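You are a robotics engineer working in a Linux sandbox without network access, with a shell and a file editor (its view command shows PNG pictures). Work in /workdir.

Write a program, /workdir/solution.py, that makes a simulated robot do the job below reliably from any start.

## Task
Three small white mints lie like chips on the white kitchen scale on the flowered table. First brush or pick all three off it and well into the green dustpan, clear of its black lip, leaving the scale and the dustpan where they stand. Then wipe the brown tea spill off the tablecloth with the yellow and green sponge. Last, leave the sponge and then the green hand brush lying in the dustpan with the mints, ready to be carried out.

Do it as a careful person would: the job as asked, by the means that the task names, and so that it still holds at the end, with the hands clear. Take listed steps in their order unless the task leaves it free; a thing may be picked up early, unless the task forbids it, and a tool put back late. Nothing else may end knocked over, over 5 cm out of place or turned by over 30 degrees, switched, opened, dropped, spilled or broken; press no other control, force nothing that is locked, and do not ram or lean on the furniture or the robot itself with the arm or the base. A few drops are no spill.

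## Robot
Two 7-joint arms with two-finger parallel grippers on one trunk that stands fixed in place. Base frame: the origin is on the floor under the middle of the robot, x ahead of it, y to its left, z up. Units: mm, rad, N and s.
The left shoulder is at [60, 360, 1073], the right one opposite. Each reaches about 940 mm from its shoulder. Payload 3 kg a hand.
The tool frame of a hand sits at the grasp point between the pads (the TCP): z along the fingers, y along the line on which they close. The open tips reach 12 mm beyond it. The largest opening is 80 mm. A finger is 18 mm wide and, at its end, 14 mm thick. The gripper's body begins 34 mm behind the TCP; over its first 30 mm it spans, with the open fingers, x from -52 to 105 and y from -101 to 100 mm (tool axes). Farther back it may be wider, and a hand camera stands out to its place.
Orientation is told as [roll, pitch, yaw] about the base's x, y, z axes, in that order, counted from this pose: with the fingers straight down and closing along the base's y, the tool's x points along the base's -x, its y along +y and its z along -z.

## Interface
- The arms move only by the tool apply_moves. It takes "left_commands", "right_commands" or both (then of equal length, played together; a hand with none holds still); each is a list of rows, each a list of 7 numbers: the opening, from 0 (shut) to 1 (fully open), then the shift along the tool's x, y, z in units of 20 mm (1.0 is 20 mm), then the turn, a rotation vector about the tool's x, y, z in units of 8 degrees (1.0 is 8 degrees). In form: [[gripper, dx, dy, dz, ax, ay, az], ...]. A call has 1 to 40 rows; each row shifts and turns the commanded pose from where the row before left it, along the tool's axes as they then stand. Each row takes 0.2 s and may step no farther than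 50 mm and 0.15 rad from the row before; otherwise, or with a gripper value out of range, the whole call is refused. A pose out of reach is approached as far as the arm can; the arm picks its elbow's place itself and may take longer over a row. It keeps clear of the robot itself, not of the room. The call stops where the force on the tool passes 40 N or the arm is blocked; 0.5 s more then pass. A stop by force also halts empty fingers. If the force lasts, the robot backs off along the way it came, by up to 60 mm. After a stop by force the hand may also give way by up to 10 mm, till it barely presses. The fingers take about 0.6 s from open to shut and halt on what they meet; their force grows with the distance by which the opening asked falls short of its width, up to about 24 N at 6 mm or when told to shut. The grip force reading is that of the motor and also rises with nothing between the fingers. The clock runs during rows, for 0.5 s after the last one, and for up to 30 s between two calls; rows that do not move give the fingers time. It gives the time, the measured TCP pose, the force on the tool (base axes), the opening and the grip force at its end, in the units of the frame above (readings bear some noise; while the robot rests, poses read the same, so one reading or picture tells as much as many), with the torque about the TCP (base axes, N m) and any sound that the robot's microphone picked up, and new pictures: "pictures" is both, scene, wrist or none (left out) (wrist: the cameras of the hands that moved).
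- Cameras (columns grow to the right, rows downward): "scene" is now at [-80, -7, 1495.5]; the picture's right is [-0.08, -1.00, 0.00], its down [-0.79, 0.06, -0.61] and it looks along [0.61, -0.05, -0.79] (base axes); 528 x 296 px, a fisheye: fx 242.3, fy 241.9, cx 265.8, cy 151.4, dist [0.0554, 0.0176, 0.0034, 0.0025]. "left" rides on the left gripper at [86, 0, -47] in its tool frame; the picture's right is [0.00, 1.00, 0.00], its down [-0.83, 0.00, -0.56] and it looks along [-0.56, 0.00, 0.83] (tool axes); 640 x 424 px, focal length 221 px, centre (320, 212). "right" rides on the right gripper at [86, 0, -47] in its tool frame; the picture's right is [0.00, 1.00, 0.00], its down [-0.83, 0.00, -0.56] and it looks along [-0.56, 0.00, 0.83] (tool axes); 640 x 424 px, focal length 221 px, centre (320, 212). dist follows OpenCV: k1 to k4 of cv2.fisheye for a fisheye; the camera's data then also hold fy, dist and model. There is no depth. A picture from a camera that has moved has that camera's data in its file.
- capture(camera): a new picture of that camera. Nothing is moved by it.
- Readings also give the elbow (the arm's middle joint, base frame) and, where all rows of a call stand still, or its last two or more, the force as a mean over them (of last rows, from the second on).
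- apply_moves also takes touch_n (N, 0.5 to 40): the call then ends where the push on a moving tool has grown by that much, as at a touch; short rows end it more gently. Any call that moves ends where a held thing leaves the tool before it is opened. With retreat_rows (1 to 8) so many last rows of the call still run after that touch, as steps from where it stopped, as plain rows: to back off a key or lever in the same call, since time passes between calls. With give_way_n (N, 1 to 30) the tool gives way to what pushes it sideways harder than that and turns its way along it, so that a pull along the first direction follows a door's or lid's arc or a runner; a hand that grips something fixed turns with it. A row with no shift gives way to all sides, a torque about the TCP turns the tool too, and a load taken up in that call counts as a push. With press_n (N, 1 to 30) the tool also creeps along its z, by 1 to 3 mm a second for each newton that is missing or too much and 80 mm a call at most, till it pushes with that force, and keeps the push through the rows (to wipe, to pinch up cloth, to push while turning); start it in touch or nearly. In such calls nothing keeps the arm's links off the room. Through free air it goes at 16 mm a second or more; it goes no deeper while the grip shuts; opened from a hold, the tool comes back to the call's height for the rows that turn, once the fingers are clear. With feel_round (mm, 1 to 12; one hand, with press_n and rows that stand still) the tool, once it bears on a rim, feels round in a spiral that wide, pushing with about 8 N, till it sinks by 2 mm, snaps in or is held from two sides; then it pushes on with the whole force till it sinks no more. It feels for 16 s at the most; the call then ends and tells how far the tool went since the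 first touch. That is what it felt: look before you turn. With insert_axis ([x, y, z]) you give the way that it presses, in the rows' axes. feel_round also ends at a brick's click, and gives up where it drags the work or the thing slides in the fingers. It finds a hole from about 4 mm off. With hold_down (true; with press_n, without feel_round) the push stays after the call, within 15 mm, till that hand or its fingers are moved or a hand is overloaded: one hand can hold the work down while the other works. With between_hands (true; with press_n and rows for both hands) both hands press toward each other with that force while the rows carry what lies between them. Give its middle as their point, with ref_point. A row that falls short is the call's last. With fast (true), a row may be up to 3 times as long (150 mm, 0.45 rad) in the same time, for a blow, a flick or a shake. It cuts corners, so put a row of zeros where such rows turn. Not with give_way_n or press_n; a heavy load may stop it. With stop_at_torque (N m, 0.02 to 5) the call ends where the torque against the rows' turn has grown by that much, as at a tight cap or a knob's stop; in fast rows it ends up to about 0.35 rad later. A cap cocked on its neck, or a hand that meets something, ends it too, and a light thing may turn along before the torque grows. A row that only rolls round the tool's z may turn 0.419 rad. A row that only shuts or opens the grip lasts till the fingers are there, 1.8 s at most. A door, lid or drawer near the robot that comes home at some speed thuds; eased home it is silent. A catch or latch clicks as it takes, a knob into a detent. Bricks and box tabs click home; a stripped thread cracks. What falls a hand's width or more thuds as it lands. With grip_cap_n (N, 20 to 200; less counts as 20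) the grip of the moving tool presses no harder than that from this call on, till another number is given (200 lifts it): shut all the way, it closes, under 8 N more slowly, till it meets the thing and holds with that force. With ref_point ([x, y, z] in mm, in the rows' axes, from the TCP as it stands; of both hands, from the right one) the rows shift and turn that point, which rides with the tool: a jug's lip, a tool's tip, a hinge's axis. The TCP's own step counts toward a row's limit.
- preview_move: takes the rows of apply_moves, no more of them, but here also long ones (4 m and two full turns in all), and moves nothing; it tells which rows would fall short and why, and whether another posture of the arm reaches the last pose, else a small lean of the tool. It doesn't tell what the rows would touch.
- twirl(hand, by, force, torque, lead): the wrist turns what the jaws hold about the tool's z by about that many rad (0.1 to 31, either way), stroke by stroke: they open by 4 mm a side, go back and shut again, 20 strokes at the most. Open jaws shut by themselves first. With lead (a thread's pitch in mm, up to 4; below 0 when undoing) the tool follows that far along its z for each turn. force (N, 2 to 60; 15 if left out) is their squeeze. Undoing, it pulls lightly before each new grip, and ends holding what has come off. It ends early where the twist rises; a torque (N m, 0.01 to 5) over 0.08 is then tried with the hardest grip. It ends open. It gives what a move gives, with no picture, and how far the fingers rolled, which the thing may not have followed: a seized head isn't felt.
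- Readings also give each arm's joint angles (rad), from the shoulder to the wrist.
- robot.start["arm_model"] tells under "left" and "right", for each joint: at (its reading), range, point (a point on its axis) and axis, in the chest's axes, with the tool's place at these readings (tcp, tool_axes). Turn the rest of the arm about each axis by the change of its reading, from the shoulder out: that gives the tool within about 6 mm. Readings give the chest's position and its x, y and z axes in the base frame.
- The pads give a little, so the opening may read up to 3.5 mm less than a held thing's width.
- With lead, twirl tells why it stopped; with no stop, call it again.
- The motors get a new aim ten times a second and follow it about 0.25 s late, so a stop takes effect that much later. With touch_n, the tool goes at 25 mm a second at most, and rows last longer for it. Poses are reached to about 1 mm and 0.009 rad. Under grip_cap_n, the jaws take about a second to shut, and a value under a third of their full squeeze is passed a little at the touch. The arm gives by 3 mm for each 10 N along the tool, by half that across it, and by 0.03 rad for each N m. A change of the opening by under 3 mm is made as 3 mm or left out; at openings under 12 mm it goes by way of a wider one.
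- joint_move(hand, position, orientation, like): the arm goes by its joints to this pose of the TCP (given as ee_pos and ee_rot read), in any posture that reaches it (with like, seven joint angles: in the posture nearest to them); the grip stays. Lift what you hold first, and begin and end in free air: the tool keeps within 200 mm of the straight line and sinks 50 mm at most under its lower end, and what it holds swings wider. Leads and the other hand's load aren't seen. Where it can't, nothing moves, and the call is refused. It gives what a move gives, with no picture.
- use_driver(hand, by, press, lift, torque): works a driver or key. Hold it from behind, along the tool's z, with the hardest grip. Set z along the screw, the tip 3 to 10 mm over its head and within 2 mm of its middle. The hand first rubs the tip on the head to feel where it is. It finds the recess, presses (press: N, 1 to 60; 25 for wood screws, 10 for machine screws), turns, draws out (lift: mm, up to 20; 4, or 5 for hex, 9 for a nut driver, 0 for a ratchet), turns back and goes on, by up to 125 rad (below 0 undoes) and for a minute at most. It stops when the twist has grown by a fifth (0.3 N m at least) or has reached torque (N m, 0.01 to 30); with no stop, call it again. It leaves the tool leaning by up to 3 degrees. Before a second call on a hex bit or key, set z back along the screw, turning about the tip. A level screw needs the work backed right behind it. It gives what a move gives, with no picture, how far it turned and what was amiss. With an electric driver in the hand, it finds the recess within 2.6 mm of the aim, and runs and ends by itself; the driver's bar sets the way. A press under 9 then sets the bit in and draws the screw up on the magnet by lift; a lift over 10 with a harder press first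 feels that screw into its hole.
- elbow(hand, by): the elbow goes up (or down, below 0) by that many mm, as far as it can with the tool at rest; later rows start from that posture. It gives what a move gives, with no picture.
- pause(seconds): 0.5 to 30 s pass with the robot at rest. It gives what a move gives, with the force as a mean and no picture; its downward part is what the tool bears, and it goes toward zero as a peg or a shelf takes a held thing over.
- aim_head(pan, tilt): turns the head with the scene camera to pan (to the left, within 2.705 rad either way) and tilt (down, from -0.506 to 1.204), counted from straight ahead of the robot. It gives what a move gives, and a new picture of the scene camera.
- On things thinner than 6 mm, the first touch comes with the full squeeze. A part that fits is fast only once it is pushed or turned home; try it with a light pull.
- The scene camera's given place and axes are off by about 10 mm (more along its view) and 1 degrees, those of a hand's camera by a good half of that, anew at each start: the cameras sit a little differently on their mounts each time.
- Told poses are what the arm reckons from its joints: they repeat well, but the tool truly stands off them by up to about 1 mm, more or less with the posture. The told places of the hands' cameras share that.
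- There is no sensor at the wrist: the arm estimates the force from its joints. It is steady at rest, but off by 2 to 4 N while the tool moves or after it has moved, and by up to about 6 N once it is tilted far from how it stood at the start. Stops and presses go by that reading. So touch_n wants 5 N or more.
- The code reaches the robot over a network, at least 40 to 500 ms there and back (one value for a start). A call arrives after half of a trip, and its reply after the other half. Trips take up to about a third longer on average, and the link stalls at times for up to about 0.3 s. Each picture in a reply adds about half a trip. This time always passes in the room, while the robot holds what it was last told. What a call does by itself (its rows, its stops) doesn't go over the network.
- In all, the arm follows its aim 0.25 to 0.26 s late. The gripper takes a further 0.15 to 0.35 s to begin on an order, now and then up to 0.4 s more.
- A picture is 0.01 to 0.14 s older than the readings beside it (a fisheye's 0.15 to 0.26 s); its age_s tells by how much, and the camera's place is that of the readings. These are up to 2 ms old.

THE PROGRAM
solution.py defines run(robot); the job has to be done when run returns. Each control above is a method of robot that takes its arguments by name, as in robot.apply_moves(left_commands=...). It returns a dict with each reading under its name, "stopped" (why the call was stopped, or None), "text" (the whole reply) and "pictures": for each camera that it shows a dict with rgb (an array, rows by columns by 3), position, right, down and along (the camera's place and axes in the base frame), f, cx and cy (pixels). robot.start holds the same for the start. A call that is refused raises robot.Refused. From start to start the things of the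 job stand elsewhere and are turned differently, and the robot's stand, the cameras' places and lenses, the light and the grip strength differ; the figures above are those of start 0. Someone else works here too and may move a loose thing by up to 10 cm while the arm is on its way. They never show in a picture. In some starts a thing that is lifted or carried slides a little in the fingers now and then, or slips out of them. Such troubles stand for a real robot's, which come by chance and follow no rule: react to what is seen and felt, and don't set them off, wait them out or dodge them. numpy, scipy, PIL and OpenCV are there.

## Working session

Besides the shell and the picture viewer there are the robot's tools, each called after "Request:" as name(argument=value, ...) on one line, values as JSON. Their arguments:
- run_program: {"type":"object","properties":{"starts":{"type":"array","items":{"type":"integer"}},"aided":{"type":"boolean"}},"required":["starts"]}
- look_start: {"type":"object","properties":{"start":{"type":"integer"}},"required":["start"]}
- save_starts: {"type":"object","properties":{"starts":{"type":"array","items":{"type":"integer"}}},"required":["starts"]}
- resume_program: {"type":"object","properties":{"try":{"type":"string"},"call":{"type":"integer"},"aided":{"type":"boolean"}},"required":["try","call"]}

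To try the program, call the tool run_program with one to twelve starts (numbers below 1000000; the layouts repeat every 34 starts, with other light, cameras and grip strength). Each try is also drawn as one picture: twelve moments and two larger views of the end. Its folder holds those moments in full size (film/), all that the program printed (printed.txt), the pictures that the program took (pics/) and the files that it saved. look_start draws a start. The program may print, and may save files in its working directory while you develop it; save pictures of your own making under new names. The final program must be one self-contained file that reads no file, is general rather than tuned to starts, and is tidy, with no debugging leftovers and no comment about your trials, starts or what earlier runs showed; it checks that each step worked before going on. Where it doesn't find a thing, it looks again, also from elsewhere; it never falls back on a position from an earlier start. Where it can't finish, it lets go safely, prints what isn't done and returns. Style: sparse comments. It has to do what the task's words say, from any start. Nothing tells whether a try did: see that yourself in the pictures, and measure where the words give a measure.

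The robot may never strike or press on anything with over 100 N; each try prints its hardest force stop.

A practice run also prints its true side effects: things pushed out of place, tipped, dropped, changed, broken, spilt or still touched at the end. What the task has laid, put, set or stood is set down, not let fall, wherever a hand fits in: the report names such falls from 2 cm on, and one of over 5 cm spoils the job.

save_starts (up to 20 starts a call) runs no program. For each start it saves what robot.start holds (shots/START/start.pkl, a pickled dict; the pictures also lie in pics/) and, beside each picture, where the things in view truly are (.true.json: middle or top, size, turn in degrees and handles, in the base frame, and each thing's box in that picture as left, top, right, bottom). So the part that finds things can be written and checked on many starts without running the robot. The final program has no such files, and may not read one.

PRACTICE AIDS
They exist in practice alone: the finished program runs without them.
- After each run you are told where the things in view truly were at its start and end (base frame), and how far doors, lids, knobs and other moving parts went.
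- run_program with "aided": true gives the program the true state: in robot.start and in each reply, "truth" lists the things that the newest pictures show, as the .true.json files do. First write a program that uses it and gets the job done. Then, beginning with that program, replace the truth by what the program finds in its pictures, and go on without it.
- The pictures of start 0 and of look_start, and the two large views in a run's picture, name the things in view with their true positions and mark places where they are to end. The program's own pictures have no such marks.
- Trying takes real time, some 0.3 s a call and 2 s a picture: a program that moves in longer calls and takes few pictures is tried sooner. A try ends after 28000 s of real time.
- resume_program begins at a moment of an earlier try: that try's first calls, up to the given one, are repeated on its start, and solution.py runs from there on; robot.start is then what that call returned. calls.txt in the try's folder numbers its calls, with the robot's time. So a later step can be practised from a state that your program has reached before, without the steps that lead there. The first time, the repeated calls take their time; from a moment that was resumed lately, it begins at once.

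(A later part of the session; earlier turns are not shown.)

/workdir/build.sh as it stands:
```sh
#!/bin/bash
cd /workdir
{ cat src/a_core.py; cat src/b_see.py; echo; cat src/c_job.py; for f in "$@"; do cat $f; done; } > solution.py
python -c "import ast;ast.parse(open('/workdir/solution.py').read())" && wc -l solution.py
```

View /workdir/runs/014_start38/film.png

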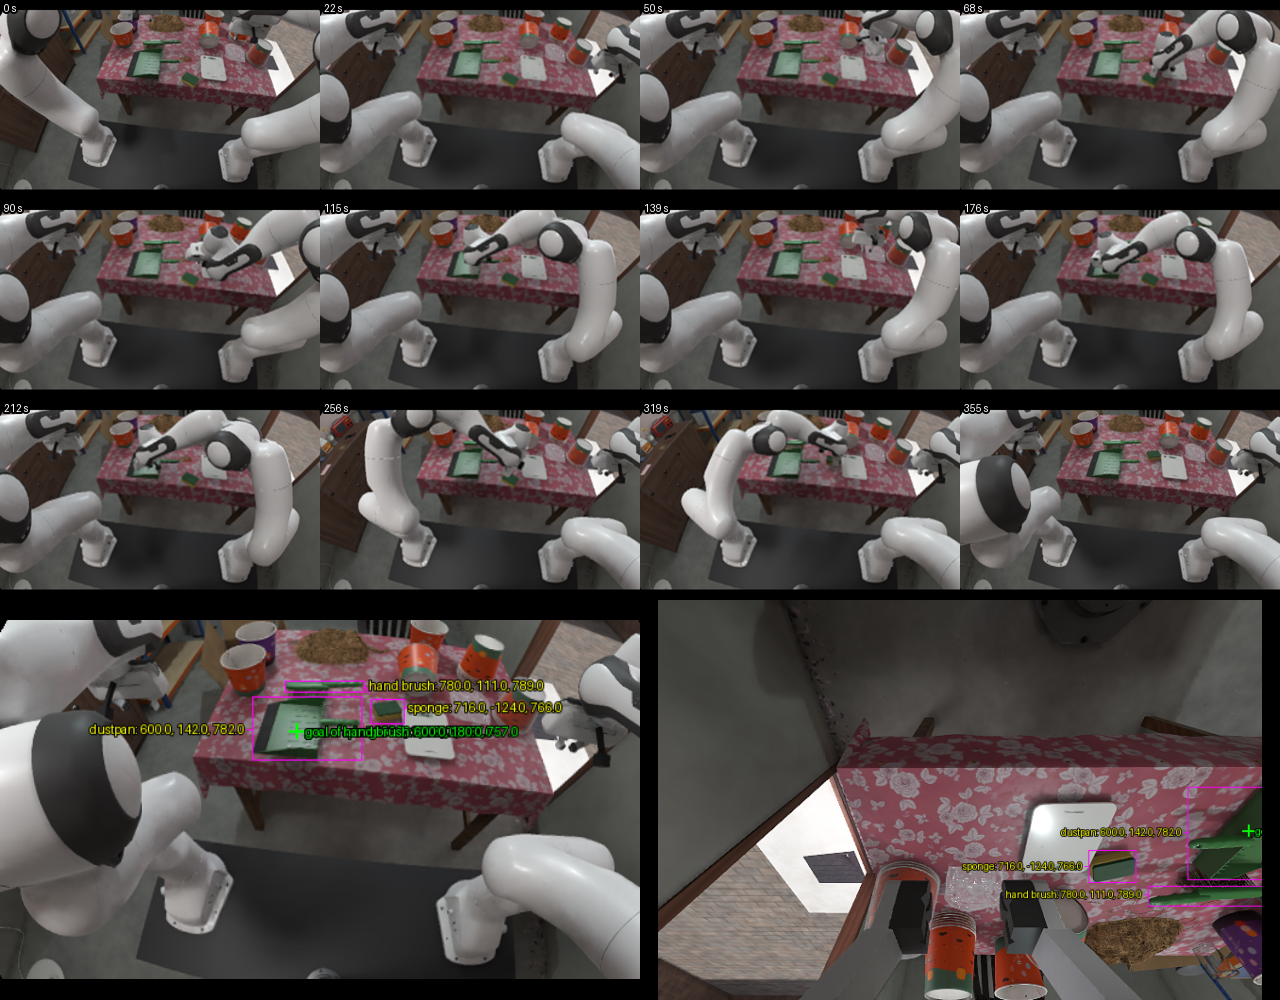

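```bash
cd /workdir; ./build.sh dev/hook.py
```

```text
1083 solution.py
```

Request:
run_program(starts=[35,41,42,43,44,45,46,47,48,49,50,51], aided=true)

```text
start 35: the program ran to its end; ended at 370 s after 191 calls; force stops 0; side effects: none; picture: runs/015_start35/film.png
truly, at the start (base frame, mm): mint middle [506.0, -288.0, 771.0], turned -46.0 degrees; dustpan middle [550.0, 192.0, 782.0], turned 90.0 degrees; mint middle [481.0, -175.0, 771.0], turned -128.0 degrees; mint middle [553.0, -135.0, 771.0], turned 148.0 degrees; sponge middle [491.0, -46.0, 766.0]; hand brush middle [750.0, 60.0, 789.0], turned 90.0 degrees; kitchen scale middle [570.0, -210.0, 759.0], turned 90.0 degrees; marker pen middle [800.0, 240.0, 759.0], turned 102.0 degrees; tied handle middle [772.0, 465.0, 836.0]; kitchen scale tare button middle [656.0, -155.0, 769.0], slid to -0.0 (shut 0.0, open 2.0); finished bucket middle [770.0, 465.0, 825.0], turned 160.0 degrees
truly, at the end (base frame, mm): mint middle [470.0, 248.0, 757.0], turned 139.0 degrees; dustpan middle [550.0, 192.0, 782.0], turned 90.0 degrees; mint middle [457.0, 211.0, 757.0], turned -28.0 degrees; mint middle [475.0, 181.0, 756.0], turned 174.0 degrees; sponge middle [607.0, 269.0, 770.0]; hand brush middle [519.0, 222.0, 792.0], turned -14.0 degrees
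truly, parts that move: kitchen scale tare button slides from 0 (shut) to 2 (open) mm: -0 at the start, -0 to -0 on the way, -0 at the end

start 41: the program ran to its end; ended at 380 s after 186 calls; force stops 1, the hardest at 40 N; side effects: none; picture: runs/015_start41/film.png
truly, at the start (base frame, mm): mint middle [545.0, -282.0, 771.0], turned 114.0 degrees; dustpan middle [550.0, 142.0, 782.0], turned 90.0 degrees; mint middle [482.0, -228.0, 771.0], turned -99.0 degrees; mint middle [625.0, -227.0, 771.0], turned 123.0 degrees; sponge middle [470.0, -80.0, 766.0]; hand brush middle [750.0, 9.0, 789.0], turned 90.0 degrees; kitchen scale middle [570.0, -260.0, 759.0], turned 90.0 degrees; kitchen scale tare button middle [656.0, -205.0, 769.0], slid to -0.0 (shut 0.0, open 2.0); single paper bucket middle [853.0, -242.0, 824.0], turned 100.0 degrees; plastic bag middle [784.0, -466.0, 760.0]; paper bucket middle [748.0, -650.0, 840.0], turned 90.0 degrees; paper bucket middle [748.0, -650.0, 832.0], turned 30.0 degrees; paper bucket middle [748.0, -650.0, 824.0], turned 105.0 degrees; packing sleeve middle [748.0, -650.0, 845.0]; marker pen middle [800.0, 190.0, 759.0], turned 102.0 degrees
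truly, at the end (base frame, mm): mint middle [465.0, 186.0, 757.0], turned 97.0 degrees; dustpan middle [550.0, 142.0, 782.0], turned 90.0 degrees; mint middle [475.0, 138.0, 756.0], turned -56.0 degrees; mint middle [451.0, 162.0, 757.0], turned -123.0 degrees; sponge middle [607.0, 222.0, 770.0]; hand brush middle [518.0, 173.0, 792.0], turned -14.0 degrees
truly, parts that move: kitchen scale tare button slides from 0 (shut) to 2 (open) mm: -0 at the start, -0 to -0 on the way, -0 at the end
Setback: the fingers missed the mint

start 42: the program ran to its end; ended at 342 s after 174 calls; force stops 0; side effects: none; picture: runs/015_start42/film.png
truly, at the start (base frame, mm): mint middle [619.0, -256.0, 771.0], turned 110.0 degrees; dustpan middle [550.0, 192.0, 782.0], turned 90.0 degrees; mint middle [547.0, -242.0, 771.0], turned 71.0 degrees; mint middle [569.0, -276.0, 771.0], turned 53.0 degrees; sponge middle [510.0, -44.0, 766.0]; hand brush middle [750.0, 60.0, 789.0], turned 90.0 degrees; kitchen scale middle [570.0, -210.0, 759.0], turned 90.0 degrees; kitchen scale tare button middle [656.0, -155.0, 769.0], slid to -0.0 (shut 0.0, open 2.0); marker pen middle [800.0, 240.0, 759.0], turned 102.0 degrees; tied handle middle [772.0, 465.0, 836.0]
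truly, at the end (base frame, mm): mint middle [457.0, 213.0, 757.0], turned -139.0 degrees; dustpan middle [550.0, 192.0, 782.0], turned 90.0 degrees; mint middle [476.0, 184.0, 756.0], turned 84.0 degrees; mint middle [464.0, 243.0, 757.0], turned 37.0 degrees; sponge middle [606.0, 272.0, 770.0]; hand brush middle [516.0, 225.0, 792.0], turned -14.0 degrees
truly, parts that move: kitchen scale tare button slides from 0 (shut) to 2 (open) mm: -0 at the start, -0 to -0 on the way, -0 at the end

start 43: the program ran to its end; ended at 459 s after 235 calls; force stops 0; side effects: none; picture: runs/015_start43/film.png
truly, at the start (base frame, mm): mint middle [606.0, -193.0, 771.0], turned 121.0 degrees; dustpan middle [600.0, 142.0, 782.0], turned 90.0 degrees; mint middle [678.0, -237.0, 771.0], turned 122.0 degrees; mint middle [539.0, -245.0, 771.0], turned -158.0 degrees; sponge middle [521.0, -106.0, 766.0]; hand brush middle [800.0, 10.0, 789.0], turned 90.0 degrees; marker pen middle [850.0, 190.0, 759.0], turned 102.0 degrees; kitchen scale middle [620.0, -260.0, 759.0], turned 90.0 degrees; tied handle middle [822.0, 415.0, 836.0]; finished bucket middle [820.0, 415.0, 825.0], turned 160.0 degrees; long loose string middle [976.0, 106.0, 766.0]; long loose string middle [987.0, 124.0, 762.0]; kitchen scale tare button middle [706.0, -205.0, 769.0], slid to -0.0 (shut 0.0, open 2.0); long loose string middle [978.0, 28.0, 760.0]; long loose string middle [991.0, 240.0, 759.0]; long loose string middle [1005.0, 26.0, 765.0]
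truly, at the end (base frame, mm): mint middle [518.0, 138.0, 756.0], turned 159.0 degrees; dustpan middle [589.0, 151.0, 782.0], turned 91.0 degrees; mint middle [489.0, 166.0, 757.0], turned -116.0 degrees; mint middle [505.0, 189.0, 757.0], turned -173.0 degrees; sponge middle [629.0, 228.0, 770.0]; hand brush middle [800.0, 10.0, 789.0], turned 90.0 degrees
truly, parts that move: kitchen scale tare button slides from 0 (shut) to 2 (open) mm: -0 at the start, -0 to -0 on the way, -0 at the end
Setback: the sponge is not seen in the dustpan
Setback: the fingers missed the sponge
Setback: the fingers missed the sponge
Stopped, as the sponge lies where the hand cannot get at it. Not done: leaving the sponge in the dustpan; leaving the brush in the dustpan.

start 44: the program ran to its end; ended at 383 s after 186 calls; force stops 0; side effects: none; picture: runs/015_start44/film.png
truly, at the start (base frame, mm): mint middle [556.0, -140.0, 771.0], turned 169.0 degrees; dustpan middle [500.0, 192.0, 782.0], turned 90.0 degrees; mint middle [509.0, -136.0, 771.0], turned -121.0 degrees; mint middle [564.0, -287.0, 771.0], turned 60.0 degrees; sponge middle [420.0, -30.0, 766.0]; hand brush middle [700.0, 60.0, 789.0], turned 90.0 degrees; kitchen scale middle [520.0, -210.0, 759.0], turned 90.0 degrees; kitchen scale tare button middle [606.0, -155.0, 769.0], slid to -0.0 (shut 0.0, open 2.0); single paper bucket middle [803.0, -191.0, 824.0], turned 101.0 degrees; marker pen middle [750.0, 240.0, 759.0], turned 102.0 degrees; plastic bag middle [734.0, -415.0, 760.0]; tied handle middle [722.0, 465.0, 836.0]; finished bucket middle [720.0, 465.0, 825.0], turned 160.0 degrees; paper bucket middle [698.0, -600.0, 840.0], turned 90.0 degrees; paper bucket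 middle [698.0, -600.0, 832.0], turned 30.0 degrees; paper bucket middle [698.0, -600.0, 824.0], turned 105.0 degrees
truly, at the end (base frame, mm): mint middle [410.0, 211.0, 757.0], turned -57.0 degrees; dustpan middle [500.0, 192.0, 782.0], turned 90.0 degrees; mint middle [427.0, 178.0, 756.0], turned -62.0 degrees; mint middle [412.0, 241.0, 757.0], turned 49.0 degrees; sponge middle [557.0, 271.0, 770.0]; hand brush middle [469.0, 222.0, 792.0], turned -14.0 degrees; paper bucket middle [698.0, -600.0, 840.0], turned 90.0 degrees; paper bucket middle [698.0, -600.0, 832.0], turned 30.0 degrees; paper bucket middle [698.0, -600.0, 824.0], turned 105.0 degrees; packing sleeve middle [698.0, -600.0, 845.0]
truly, parts that move: kitchen scale tare button slides from 0 (shut) to 2 (open) mm: -0 at the start, -0 to -0 on the way, -0 at the end

start 45: the program ran to its end; ended at 351 s after 193 calls; force stops 0; side effects: none; picture: runs/015_start45/film.png
truly, at the start (base frame, mm): mint middle [537.0, -103.0, 771.0], turned 87.0 degrees; dustpan middle [600.0, 242.0, 782.0], turned 90.0 degrees; mint middle [621.0, -217.0, 771.0], turned 173.0 degrees; mint middle [616.0, -154.0, 771.0], turned 28.0 degrees; sponge middle [543.0, 4.0, 766.0]; hand brush middle [800.0, 110.0, 789.0], turned 90.0 degrees; kitchen scale middle [620.0, -160.0, 759.0], turned 90.0 degrees; marker pen middle [850.0, 290.0, 759.0], turned 102.0 degrees; tied handle middle [822.0, 515.0, 836.0]; kitchen scale tare button middle [706.0, -105.0, 769.0], slid to -0.0 (shut 0.0, open 2.0); finished bucket middle [820.0, 515.0, 825.0], turned 160.0 degrees
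truly, at the end (base frame, mm): mint middle [527.0, 230.0, 756.0], turned 109.0 degrees; dustpan middle [600.0, 242.0, 782.0], turned 90.0 degrees; mint middle [514.0, 289.0, 757.0], turned 152.0 degrees; mint middle [510.0, 260.0, 757.0], turned 129.0 degrees; sponge middle [658.0, 319.0, 770.0]; hand brush middle [568.0, 272.0, 792.0], turned -14.0 degrees
truly, parts that move: kitchen scale tare button slides from 0 (shut) to 2 (open) mm: -0 at the start, -0 to -0 on the way, -0 at the end

start 46: the program ran to its end; ended at 415 s after 197 calls; force stops 0; side effects: none; picture: runs/015_start46/film.png
truly, at the start (base frame, mm): mint middle [557.0, -202.0, 771.0], turned -140.0 degrees; dustpan middle [550.0, 192.0, 782.0], turned 90.0 degrees; mint middle [475.0, -284.0, 771.0], turned -68.0 degrees; mint middle [607.0, -212.0, 771.0], turned -73.0 degrees; sponge middle [505.0, -60.0, 766.0]; hand brush middle [730.0, 194.0, 789.0], turned -85.0 degrees; kitchen scale middle [570.0, -210.0, 759.0], turned 90.0 degrees; marker pen middle [800.0, 240.0, 759.0], turned 102.0 degrees; kitchen scale tare button middle [656.0, -155.0, 769.0], slid to -0.0 (shut 0.0, open 2.0); tied handle middle [772.0, 465.0, 836.0]; finished bucket middle [770.0, 465.0, 825.0], turned 160.0 degrees; single paper bucket middle [853.0, -191.0, 824.0], turned 101.0 degrees; plastic bag middle [784.0, -415.0, 760.0]
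truly, at the end (base frame, mm): mint middle [477.0, 180.0, 756.0], turned -99.0 degrees; dustpan middle [550.0, 192.0, 782.0], turned 90.0 degrees; mint middle [466.0, 242.0, 757.0], turned -84.0 degrees; sponge middle [605.0, 267.0, 770.0]; hand brush middle [513.0, 223.0, 792.0], turned -14.0 degrees
truly, parts that move: kitchen scale tare button slides from 0 (shut) to 2 (open) mm: -0 at the start, -0 to -0 on the way, -0 at the end

start 47: the program ran to its end; ended at 380 s after 183 calls; force stops 0; side effects: none; picture: runs/015_start47/film.png
truly, at the start (base frame, mm): mint middle [530.0, -201.0, 771.0], turned -131.0 degrees; dustpan middle [550.0, 192.0, 782.0], turned 90.0 degrees; mint middle [543.0, -286.0, 771.0], turned -69.0 degrees; mint middle [545.0, -136.0, 771.0], turned 50.0 degrees; sponge middle [532.0, -51.0, 766.0]; hand brush middle [733.0, 121.0, 789.0], turned -86.0 degrees; kitchen scale middle [570.0, -210.0, 759.0], turned 90.0 degrees; kitchen scale tare button middle [656.0, -155.0, 769.0], slid to -0.0 (shut 0.0, open 2.0); single paper bucket middle [853.0, -191.0, 824.0], turned 101.0 degrees; plastic bag middle [784.0, -415.0, 760.0]; marker pen middle [800.0, 240.0, 759.0], turned 102.0 degrees; paper bucket middle [748.0, -600.0, 840.0], turned 90.0 degrees; paper bucket middle [748.0, -600.0, 832.0], turned 30.0 degrees; paper bucket middle [748.0, -600.0, 824.0], turned 105.0 degrees; packing sleeve middle [748.0, -600.0, 845.0]
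truly, at the end (base frame, mm): dustpan middle [550.0, 192.0, 782.0], turned 90.0 degrees; mint middle [471.0, 250.0, 757.0], turned 117.0 degrees; sponge middle [607.0, 271.0, 770.0]; hand brush middle [518.0, 223.0, 792.0], turned -14.0 degrees
truly, parts that move: kitchen scale tare button slides from 0 (shut) to 2 (open) mm: -0 at the start, -0 to -0 on the way, -0 at the end

start 48: the program ran to its end; ended at 354 s after 165 calls; force stops 1, the hardest at 40 N; side effects: none; picture: runs/015_start48/film.png
truly, at the start (base frame, mm): mint middle [478.0, -145.0, 771.0], turned -93.0 degrees; dustpan middle [550.0, 192.0, 782.0], turned 90.0 degrees; mint middle [499.0, -288.0, 771.0], turned 147.0 degrees; mint middle [501.0, -260.0, 771.0], turned -2.0 degrees; sponge middle [446.0, -32.0, 766.0]; hand brush middle [750.0, 59.0, 789.0], turned 90.0 degrees; marker pen middle [800.0, 240.0, 759.0], turned 102.0 degrees; kitchen scale middle [570.0, -210.0, 759.0], turned 90.0 degrees; tied handle middle [772.0, 464.0, 836.0]; finished bucket middle [770.0, 465.0, 825.0], turned 160.0 degrees; kitchen scale tare button middle [656.0, -155.0, 769.0], slid to -0.0 (shut 0.0, open 2.0); single paper bucket middle [853.0, -192.0, 824.0], turned 100.0 degrees; paper bucket middle [748.0, -600.0, 840.0], turned 90.0 degrees; plastic bag middle [784.0, -416.0, 760.0]; paper bucket middle [748.0, -600.0, 832.0], turned 30.0 degrees
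truly, at the end (base frame, mm): mint middle [476.0, 180.0, 756.0], turned -70.0 degrees; dustpan middle [550.0, 192.0, 782.0], turned 90.0 degrees; mint middle [469.0, 247.0, 757.0], turned -26.0 degrees; mint middle [457.0, 212.0, 757.0], turned 84.0 degrees; sponge middle [607.0, 272.0, 770.0]; hand brush middle [517.0, 224.0, 792.0], turned -14.0 degrees
truly, parts that move: kitchen scale tare button slides from 0 (shut) to 2 (open) mm: -0 at the start, -0 to -0 on the way, -0 at the end

start 49: the program ran to its end; ended at 370 s after 175 calls; force stops 0; side effects: none; picture: runs/015_start49/film.png
truly, at the start (base frame, mm): mint middle [522.0, -268.0, 771.0], turned -175.0 degrees; dustpan middle [550.0, 192.0, 782.0], turned 90.0 degrees; mint middle [540.0, -176.0, 771.0], turned -156.0 degrees; mint middle [473.0, -246.0, 771.0], turned 95.0 degrees; sponge middle [512.0, -60.0, 766.0]; hand brush middle [750.0, 59.0, 789.0], turned 90.0 degrees; kitchen scale middle [570.0, -210.0, 759.0], turned 90.0 degrees; marker pen middle [800.0, 240.0, 759.0], turned 102.0 degrees; kitchen scale tare button middle [656.0, -155.0, 769.0], slid to -0.0 (shut 0.0, open 2.0); single paper bucket middle [853.0, -192.0, 824.0], turned 100.0 degrees; long loose string middle [926.0, 156.0, 766.0]; tied handle middle [772.0, 464.0, 836.0]; long loose string middle [928.0, 78.0, 760.0]; long loose string middle [938.0, 174.0, 762.0]; finished bucket middle [770.0, 465.0, 825.0], turned 160.0 degrees; long loose string middle [955.0, 76.0, 765.0]
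truly, at the end (base frame, mm): mint middle [467.0, 243.0, 757.0], turned 168.0 degrees; dustpan middle [550.0, 192.0, 782.0], turned 90.0 degrees; mint middle [478.0, 182.0, 756.0], turned -127.0 degrees; mint middle [459.0, 212.0, 757.0], turned -159.0 degrees; sponge middle [609.0, 271.0, 770.0]; hand brush middle [518.0, 224.0, 792.0], turned -14.0 degrees
truly, parts that move: kitchen scale tare button slides from 0 (shut) to 2 (open) mm: -0 at the start, -0 to -0 on the way, -0 at the end

start 50: the program ran to its end; ended at 332 s after 170 calls; force stops 0; side effects: none; picture: runs/015_start50/film.png
truly, at the start (base frame, mm): mint middle [453.0, -251.0, 771.0], turned 56.0 degrees; dustpan middle [500.0, 142.0, 782.0], turned 90.0 degrees; mint middle [482.0, -254.0, 771.0], turned 12.0 degrees; mint middle [475.0, -313.0, 771.0], turned 156.0 degrees; sponge middle [403.0, -92.0, 766.0]; hand brush middle [700.0, 10.0, 789.0], turned 90.0 degrees; paper bucket middle [698.0, -650.0, 840.0], turned 90.0 degrees; paper bucket middle [698.0, -650.0, 832.0], turned 30.0 degrees; paper bucket middle [698.0, -650.0, 824.0], turned 105.0 degrees; packing sleeve middle [698.0, -650.0, 845.0]; kitchen scale middle [520.0, -260.0, 759.0], turned 90.0 degrees; plastic bag middle [734.0, -465.0, 760.0]; kitchen scale tare button middle [606.0, -205.0, 769.0], slid to -0.0 (shut 0.0, open 2.0); single paper bucket middle [803.0, -241.0, 824.0], turned 101.0 degrees
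truly, at the end (base frame, mm): mint middle [427.0, 131.0, 756.0], turned 148.0 degrees; dustpan middle [500.0, 142.0, 782.0], turned 90.0 degrees; mint middle [407.0, 162.0, 757.0], turned 121.0 degrees; mint middle [414.0, 193.0, 757.0], turned 144.0 degrees; sponge middle [558.0, 221.0, 770.0]; hand brush middle [467.0, 174.0, 792.0], turned -13.0 degrees; kitchen scale middle [520.0, -260.0, 759.0], turned 90.0 degrees; paper bucket middle [698.0, -650.0, 840.0], turned 90.0 degrees; paper bucket middle [698.0, -650.0, 832.0], turned 30.0 degrees; paper bucket middle [698.0, -650.0, 824.0], turned 105.0 degrees; packing sleeve middle [698.0, -650.0, 845.0]
truly, parts that move: kitchen scale tare button slides from 0 (shut) to 2 (open) mm: -0 at the start, -0 to -0 on the way, -0 at the end

start 51: the program ran to its end; ended at 346 s after 179 calls; force stops 0; side effects: none; picture: runs/015_start51/film.png
truly, at the start (base frame, mm): mint middle [477.0, -161.0, 771.0], turned -118.0 degrees; dustpan middle [550.0, 242.0, 782.0], turned 90.0 degrees; mint middle [584.0, -141.0, 771.0], turned -39.0 degrees; mint middle [578.0, -108.0, 771.0], turned -12.0 degrees; sponge middle [464.0, -4.0, 766.0]; hand brush middle [750.0, 109.0, 789.0], turned 90.0 degrees; kitchen scale middle [570.0, -160.0, 759.0], turned 90.0 degrees; kitchen scale tare button middle [656.0, -105.0, 769.0], slid to -0.0 (shut 0.0, open 2.0); single paper bucket middle [853.0, -142.0, 824.0], turned 100.0 degrees; plastic bag middle [784.0, -366.0, 760.0]; paper bucket middle [748.0, -550.0, 840.0], turned 90.0 degrees; paper bucket middle [748.0, -550.0, 832.0], turned 30.0 degrees; paper bucket middle [748.0, -550.0, 824.0], turned 105.0 degrees; packing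 sleeve middle [748.0, -550.0, 845.0]; tied handle middle [772.0, 514.0, 836.0]; marker pen middle [800.0, 290.0, 759.0], turned 102.0 degrees
truly, at the end (base frame, mm): mint middle [462.0, 292.0, 757.0], turned -146.0 degrees; dustpan middle [550.0, 242.0, 782.0], turned 90.0 degrees; mint middle [457.0, 258.0, 757.0], turned 63.0 degrees; mint middle [477.0, 230.0, 756.0], turned 7.0 degrees; sponge middle [606.0, 321.0, 770.0]; hand brush middle [517.0, 274.0, 792.0], turned -14.0 degrees
truly, parts that move: kitchen scale tare button slides from 0 (shut) to 2 (open) mm: -0 at the start, -0 to -0 on the way, -0 at the end
```

```bash
cd /workdir; grep -A75 "Done: wiping" runs/015_start43/log.txt | cut -c1-250 | sed 's/(.mint., [^)]*)//g'; for r in runs/015*; do grep "fit ('sponge'\|fit ('brush'" $r/log.txt | sed 's/np.float64//g' | awk '{printf "%s ", $(NF-1)}'; echo; done
```

```text
Done: wiping up the tea
 * choose left ('(657 221 779.6) yaw -194 pitch -0', 'room 12.1 slack 28') [0.0s]
   261.4 l 4 rows  -> (578 -42 846.9) yaw -194 pitch 20 gap 41.6 gf 6.1 F [-0.3, -1.7, 0.4] elb 1277 [5s]
   264.2 l 11 rows  -> (637 155 847.9) yaw -194 pitch 5 gap 41.6 gf 6.9 F [0.7, -1.2, 0.2] elb 1283 [12s]
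   265.5 l 3 rows  -> (638 155 830.0) yaw -194 pitch 5 gap 41.6 gf 6.2 F [0.1, -1.5, 0.8] elb 1274 [5s]
   267.0 l 4 rows  -> (645 183 829.1) yaw -194 pitch 3 gap 41.6 gf 6.7 F [-0.1, -1.9, -0.2] elb 1271 [5s]
   268.4 l 4 rows  -> (645 183 798.5) yaw -194 pitch 3 gap 41.6 gf 6.2 F [0.0, -1.0, -0.1] elb 1255 [6s]
   269.9 l 4 rows  -> (657 221 798.6) yaw -194 pitch -0 gap 41.6 gf 6.3 F [-0.4, -1.4, 0.5] elb 1250 [6s]
   271.2 l 3 rows  -> (657 221 795.6) yaw -194 pitch -1 gap 41.6 gf 5.6 F [0.2, -1.2, 0.3] elb 1249 [5s]
   275.6 l 19 rows {'touch_n': 8.0} -> (657 221 774.8) yaw -194 pitch -0 gap 41.9 gf 7.0 F [0.1, -0.8, 6.2] elb 1237 [20s]
   277.7 l 1 rows {'grip_cap_n': 20.0} -> (658 220 776.6) yaw -194 pitch -0 gap 73.6 gf 0.0 F [0.5, -0.3, -0.5] elb 1237 [10s]
   279.8 l 7 rows  -> (656 221 832.0) yaw -194 pitch -0 gap 73.6 gf 0.1 F [-0.7, -1.1, 0.9] elb 1270 [3s]
   281.1 l 3 rows  -> (656 221 860.2) yaw -194 pitch -0 gap 73.6 gf 0.1 F [0.2, -1.8, 0.1] elb 1284 [1s]
   282.8 l 5 rows  -> (637 202 929.6) yaw -177 pitch -10 gap 73.6 gf 0.0 F [-0.2, -1.6, 0.5] elb 1309 [2s]
  look 23 [, ('dustpa', [600.0, 142.0, 782.0], 90.0, 0), , , ('sponge', [656.0, 220.0, 770.0], None, None), ('hand b', [800.0
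   286.5 l 14 rows  -> (604 237 929.5) yaw -96 pitch -10 gap 73.6 gf 0.1 F [1.1, -1.2, 1.3] elb 1358 [3s]
  look 24 [, ('dustpa', [600.0, 142.0, 782.0], 90.0, 0), , , ('sponge', [656.0, 220.0, 770.0], None, None), ('hand b', [800.0
   290.2 l 14 rows  -> (565 211 930.2) yaw -16 pitch -10 gap 73.6 gf 0.2 F [-0.2, -0.5, -0.8] elb 1380 [3s]
  look 25 [, ('dustpa', [600.0, 142.0, 782.0], 90.0, 0), , , ('sponge', [656.0, 220.0, 770.0], None, None), ('hand b', [800.0
   293.9 l 14 rows  -> (583 167 929.4) yaw 64 pitch -10 gap 73.6 gf 0.1 F [-0.2, -1.2, 0.1] elb 1362 [3s]
  look 26 [, ('dustpa', [600.0, 142.0, 782.0], 90.0, 0), , , ('sponge', [656.0, 220.0, 770.0], None, None), ('hand b', [800.0
 * fit ('sponge', [657.7, 221.2, 749.9], np.float64(165.3), np.float64(0.22)) [0.0s]
Setback: the sponge is not seen in the dustpan
   295.8 l 5 rows  -> (583 166 969.2) yaw 63 pitch -10 gap 73.6 gf 0.0 F [-0.8, -1.2, -0.7] elb 1372 [1s]
   298.5 l 10 rows  -> (719 253 971.0) yaw 27 pitch 24 gap 73.6 gf 0.1 F [-1.2, -0.4, 0.3] elb 1254 [2s]
  look 27 [, ('dustpa', [600.0, 142.0, 782.0], 90.0, 0), , , ('sponge', [656.0, 220.0, 770.0], None, None), ('hand b', [800.0
   301.0 l 8 rows  -> (723 206 969.3) yaw -13 pitch 24 gap 73.6 gf 0.1 F [0.5, -0.3, 0.7] elb 1213 [1s]
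  look 28 [, ('dustpa', [600.0, 142.0, 782.0], 90.0, 0), , , ('sponge', [656.0, 220.0, 770.0], None, None), ('hand b', [800.0
   304.5 l 13 rows  -> (658 211 970.4) yaw -83 pitch 8 gap 73.6 gf 0.1 F [0.7, -1.2, 0.7] elb 1332 [2s]
  look 29 [, ('dustpa', [600.0, 142.0, 782.0], 90.0, 0), , , ('sponge', [656.0, 220.0, 770.0], None, None), ('hand b', [800.0
 * fit ('sponge', [682.0, 120.0, 749.9], np.float64(0.1), np.float64(0.58)) [0.0s]
   308.7 l 16 rows  -> (700 227 939.9) yaw -173 pitch -10 gap 73.6 gf 0.0 F [0.5, -0.6, 0.7] elb 1257 [3s]
  look 30 [, ('dustpa', [600.0, 142.0, 782.0], 90.0, 0), , , ('sponge', [656.0, 220.0, 770.0], None, None), ('hand b', [800.0
   312.4 l 14 rows  -> (658 264 939.6) yaw -93 pitch -10 gap 73.6 gf 0.2 F [0.1, -0.6, 0.3] elb 1327 [3s]
  look 31 [, ('dustpa', [600.0, 142.0, 782.0], 90.0, 0), , , ('sponge', [656.0, 220.0, 770.0], None, None), ('hand b', [800.0
   316.1 l 14 rows  -> (614 231 939.5) yaw -13 pitch -10 gap 73.6 gf 0.0 F [0.3, -2.1, 0.7] elb 1368 [3s]
  look 32 [, ('dustpa', [600.0, 142.0, 782.0], 90.0, 0), , ('sponge', [656.0, 220.0, 770.0], None, None), ('hand b', [800.0, 10.0, 789.0], 90.0, 0)]
   319.8 l 14 rows  -> (640 181 939.8) yaw 67 pitch -10 gap 73.6 gf 0.0 F [1.4, -0.4, 0.7] elb 1343 [3s]
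  look 33 [, ('dustpa', [600.0, 142.0, 782.0], 90.0, 0), , , ('sponge', [656.0, 220.0, 770.0], None, None), ('hand b', [800.0
 * fit ('sponge', [617.0, -284.0, 749.9], np.float64(47.3), np.float64(0.28)) [0.0s]
   322.0 l 6 rows  -> (622 149 1030.2) yaw 57 pitch 14 gap 73.6 gf 0.1 F [0.4, -0.4, 0.5] elb 1360 [1s]
  look 34 [, ('dustpa', [600.0, 142.0, 782.0], 90.0, 0), , , ('sponge', [656.0, 220.0, 770.0], None, None), ('hand b', [800.0
   326.9 l 20 rows  -> (589 171 1029.7) yaw -63 pitch 0 gap 73.6 gf 0.1 F [0.6, -1.1, -0.1] elb 1380 [3s]
  look 35 [, ('dustpa', [600.0, 142.0, 782.0], 90.0, 0), , , ('sponge', [656.0, 220.0, 770.0], None, None), ('hand b', [800.0
   330.2 l 12 rows  -> (577 77 1030.0) yaw -123 pitch 22 gap 73.6 gf 0.0 F [0.6, -1.0, 0.3] elb 1365 [2s]
  look 36 [, ('dustpa', [600.0, 142.0, 782.0], 90.0, 0), , , ('sponge', [656.0, 220.0, 770.0], None, None), ('hand b', [800.0
   333.4 l 11 rows  -> (557 133 1030.2) yaw -183 pitch 20 gap 73.6 gf 0.1 F [0.8, -1.8, 0.2] elb 1394 [2s]
  look 37 [, ('dustpa', [600.0, 142.0, 782.0], 90.0, 0), , , ('sponge', [656.0, 220.0, 770.0], None, None), ('hand b', [800.0
   340.5 l 31 rows  -> (350 500 1080.5) yaw -0 pitch -0 gap 73.6 gf 0.0 F [-0.5, -1.9, 0.4] elb 1341 [5s]
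   343.6 r 12 rows  -> (622 -210 1030.2) yaw -63 pitch 14 gap 26.3 gf 0.0 F [-1.5, 1.1, 0.2] elb 1370 [2s]
  look 38 [, ('dustpa', [600.0, 142.0, 782.0], 90.0, 0), , , ('sponge', [656.0, 220.0, 770.0], None, None), ('hand b', [800.0
   346.1 r 8 rows  -> (676 -219 1029.5) yaw -23 pitch 24 gap 26.3 gf 0.0 F [-0.1, 0.3, 0.7] elb 1304 [2s]
  look 39 [, ('dustpa', [600.0, 142.0, 782.0], 90.0, 0), , , ('sponge', [656.0, 220.0, 770.0], None, None), ('hand b', [800.0
   348.7 r 8 rows  -> (677 -168 1029.7) yaw 17 pitch 24 gap 26.3 gf 0.1 F [0.5, 0.5, 1.7] elb 1272 [2s]
  look 40 [, ('dustpa', [600.0, 142.0, 782.0], 90.0, 0), , , ('sponge', [656.0, 220.0, 770.0], None, None), ('hand b', [800.0
   352.4 r 13 rows  -> (610 -196 1030.0) yaw 87 pitch 8 gap 26.3 gf 0.1 F [0.7, 1.7, 0.5] elb 1373 [2s]
  look 41 [, ('dustpa', [600.0, 142.0, 782.0], 90.0, 0), , , ('sponge', [656.0, 220.0, 770.0], None, None), ('hand b', [800.0
 * fit ('sponge', [683.2, 127.6, 749.9], np.float64(-1.0), np.float64(0.68)) [0.1s]
   356.7 r 17 rows  -> (349 -500 1078.2) yaw 0 pitch -0 gap 26.3 gf 0.0 F [0.6, 2.3, 0.2] elb 1361 [3s]
 * choose left ('(683 128 775.9) yaw -6 pitch 0', 'room 8.3 slack 105') [0.0s]
   360.9 l 16 rows  -> (682 129 855.7) yaw -6 pitch 0 gap 79.7 gf 0.0 F [-0.6, -0.5, 0.7] elb 1247 [3s]
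   362.1 l 3 rows  -> (684 128 836.5) yaw -6 pitch -0 gap 79.7 gf 0.1 F [0.7, -0.3, -0.8] elb 1237 [1s]
  look 42 [('dustpa', [600.0, 142.0, 782.0], 90.0, 0), ('sponge', [656.0, 220.0, 770.0], None, None), ('hand b', [800.0, 10.0, 789.0], 90.0, 0)]
 * still_there True [0.0s]
   366.1 l 15 rows {'touch_n': 8.0} -> (683 127 788.8) yaw -6 pitch -0 gap 79.6 gf 0.1 F [0.3, -0.6, 1.6] elb 1210 [7s]
   368.9 l 11 rows {'touch_n': 6.0} -> (683 128 776.3) yaw -6 pitch -0 gap 79.7 gf 0.2 F [-0.5, -1.4, 2.0] elb 1203 [11s]
   370.2 l 1 rows {'grip_cap_n': 40.0} -> (683 128 775.4) yaw -6 pitch 0 gap 39.8 gf 0.3 F [-0.7, -0.5, 0.0] elb 1203 [5s]
Setback: the fingers missed the sponge
   371.6 l 1 rows {'grip_cap_n': 20.0} -> (683 128 775.5) yaw -6 pitch 0 gap 73.6 gf 0.1 F [-0.4, -0.4, 0.4] elb 1203 [2s]
   373.7 l 7 rows  -> (683 128 835.7) yaw -6 pitch 0 gap 73.6 gf 0.0 F [1.4, -0.4, 0.3] elb 1236 [2s]
   375.0 l 3 rows  -> (683 128 859.8) yaw -6 pitch 0 gap 73.6 gf 0.1 F [-0.3, -0.8, 1.8] elb 1247 [1s]
   377.6 l 10 rows  -> (672 146 970.1) yaw -61 pitch 0 gap 73.6 gf 0.0 F [0.6, -0.7, 0.1] elb 1316 [2s]
  look 43 [, ('dustpa', [600.0, 151.0, 782.0], 92.0, 0), , , ('sponge', [638.0, 229.0, 770.0], None, None), ('hand b', [800.0
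   380.9 l 12 rows  -> (652 74 969.5) yaw -120 pitch 22 gap 73.6 gf 0.0 F [0.2, 0.8, 1.1] elb 1309 [2s]
  look 44 [, ('dustpa', [600.0, 151.0, 782.0], 92.0, 0), , , ('sponge', [638.0, 229.0, 770.0], None, None), ('hand b', [800.0
   384.1 l 11 rows  -> (628 129 970.3) yaw -181 pitch 20 gap 73.6 gf 0.1 F [0.2, -1.4, 0.8] elb 1362 [2s]
(0.92)) (0.9)) (0.87)) (0.52)) (0.91)) (0.88)) 
(0.93)) (0.89)) (0.89)) (0.81)) (0.91)) (0.95)) 
(0.92)) (0.9)) (0.88)) (0.81)) (0.92)) (0.95)) 
(0.92)) (0.68)) (0.88)) (0.22)) (0.58)) (0.28)) (0.68)) (0.62)) (0.61)) (0.28)) (0.66)) 
(0.88)) (0.9)) (0.87)) (0.69)) (0.9)) (0.86)) 
(0.91)) (0.86)) (0.88)) (0.75)) (0.92)) (0.93)) 
(0.9)) (0.88)) (0.89)) (0.79)) (0.89)) (0.95)) 
(0.9)) (0.91)) (0.89)) (0.74)) (0.89)) (0.92)) 
(0.86)) (0.85)) (0.84)) (0.6)) (0.91)) (0.83)) 
(0.92)) (0.9)) (0.89)) (0.83)) (0.91)) (0.93)) 
(0.89)) (0.91)) (0.89)) (0.86)) (0.9)) (0.95)) 
(0.92)) (0.9)) (0.89)) (0.74)) (0.91)) (0.95)) 
```

```bash
cd /workdir; sed -n 33,46p runs/015_start35/log.txt | cut -c1-200; grep -B12 -A3 "missed the mint" runs/015_start41/log.txt | cut -c1-260
```

```text
 * choose right ('(552 -135 784.5) yaw 70 pitch 0', 'room 21.2 slack 164') [0.0s]
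 * choose right ('(476 180 769.7) yaw 95 pitch 0', 'room 5.4 slack 118') [0.3s]
    51.6 r 22 rows  -> (554 -134 862.0) yaw 69 pitch -0 gap 36.4 gf 0.0 F [-0.8, -1.5, -0.8] elb 1345 [4s]
    52.8 r 3 rows  -> (552 -136 822.4) yaw 70 pitch -0 gap 36.4 gf 0.1 F [-0.1, 0.1, -0.9] elb 1327 [1s]
  look 11 [('mint', [506.0, -288.0, 771.0], -46.0, 0), ('dustpa', [550.0, 192.0, 782.0], 90.0, 0), ('mint', [481.0, -175.0, 771.0], -128.0, 0), ('mint', [553.0, -135.0, 771.0], 148.0, 0), ('sponge', [
 * mint_gone False [0.0s]
    55.5 r 10 rows {'touch_n': 8.0} -> (552 -135 792.6) yaw 70 pitch -0 gap 36.4 gf 0.0 F [0.5, 1.4, -1.5] elb 1311 [2s]
    58.3 r 11 rows {'touch_n': 6.0} -> (552 -134 780.8) yaw 69 pitch -0 gap 36.4 gf 0.0 F [0.9, 0.3, -0.5] elb 1304 [2s]
    60.5 r 1 rows {'grip_cap_n': 20.0} -> (552 -134 780.8) yaw 69 pitch -0 gap 10.8 gf 19.0 F [0.9, 0.2, -0.5] elb 1304 [3s]
 * choose right ('(476 180 769.7) yaw 95 pitch 0', 'room 5.4 slack 118') [0.3s]
    62.0 r 3 rows  -> (552 -135 787.3) yaw 69 pitch -0 gap 10.8 gf 19.4 F [-0.3, 0.7, -1.3] elb 1308 [3s]
    63.1 r 3 rows  -> (548 -119 787.0) yaw 71 pitch -0 gap 10.8 gf 19.3 F [-0.3, 0.4, -0.7] elb 1306 [2s]
    64.3 r 3 rows  -> (548 -118 801.6) yaw 71 pitch -0 gap 10.8 gf 19.1 F [-0.2, -1.1, -0.2] elb 1314 [2s]
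    66.3 r 7 rows  -> (523 -10 801.1) yaw 79 pitch 0 gap 10.8 gf 19.4 F [0.0, -0.8, -1.1] elb 1295 [8s]
   116.1 r 7 rows  -> (452 162 828.4) yaw 173 pitch 0 gap 25.9 gf 0.0 F [0.5, 1.6, -1.9] elb 1252 [2s]
 * choose right ('(545 -281 783.6) yaw 54 pitch 0', 'room 77.3 slack 164') [0.0s]
 * choose right ('(464 187 768.8) yaw 37 pitch 0', 'room 5.5 slack 102') [0.3s]
   117.7 r 3 rows  -> (452 162 860.1) yaw 173 pitch 0 gap 35.9 gf 0.0 F [0.5, 2.5, -1.2] elb 1267 [1s]
   122.1 r 19 rows  -> (545 -282 860.8) yaw 54 pitch 0 gap 35.9 gf 0.0 F [1.5, 1.8, -0.7] elb 1364 [3s]
   123.4 r 3 rows  -> (545 -281 821.8) yaw 54 pitch -0 gap 35.9 gf 0.1 F [0.6, 0.4, 0.7] elb 1347 [1s]
  look 13 [('mint', [545.0, -282.0, 771.0], 114.0, 0), ('dustpa', [550.0, 142.0, 782.0], 90.0, 0), ('mint', [475.0, 138.0, 756.0], -56.0, 0), ('sponge', [470.0, -80.0, 766.0], None, None), ('hand b', [750.0, 9.0, 789.0], 90.0, 0)]
 * mint_gone False [0.0s]
   126.2 r 10 rows {'touch_n': 8.0} -> (544 -282 791.7) yaw 54 pitch 0 gap 35.9 gf 0.1 F [0.9, 0.7, 1.0] elb 1331 [3s]
   129.0 r 11 rows {'touch_n': 6.0} -> (545 -281 780.4) yaw 54 pitch 0 gap 35.9 gf 0.5 F [1.6, 2.0, 2.9] elb 1325 [4s]
   130.5 r 1 rows {'grip_cap_n': 20.0} -> (546 -281 780.5) yaw 54 pitch 0 gap 29.2 gf 2.0 F [1.3, 2.3, 0.2] STOP stopped in row 1 (right hand): the force on the tool passed its limit at 40 N (the reading [4s]
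   132.1 r 1 rows {'grip_cap_n': 20.0} -> (546 -281 780.5) yaw 54 pitch 0 gap 35.8 gf 0.0 F [1.3, 2.0, -0.8] elb 1324 [4s]
Setback: the fingers missed the mint
   133.7 r 5 rows  -> (545 -281 820.0) yaw 54 pitch 0 gap 35.8 gf 0.1 F [0.1, 0.7, -0.2] elb 1346 [2s]
   135.1 r 4 rows  -> (545 -280 860.5) yaw 54 pitch 0 gap 35.8 gf 0.0 F [-0.4, 1.2, -0.2] elb 1364 [1s]
   138.8 r 15 rows  -> (630 -292 920.8) yaw -29 pitch 24 gap 35.8 gf 0.0 F [-0.9, 2.3, -0.3] elb 1319 [3s]
```

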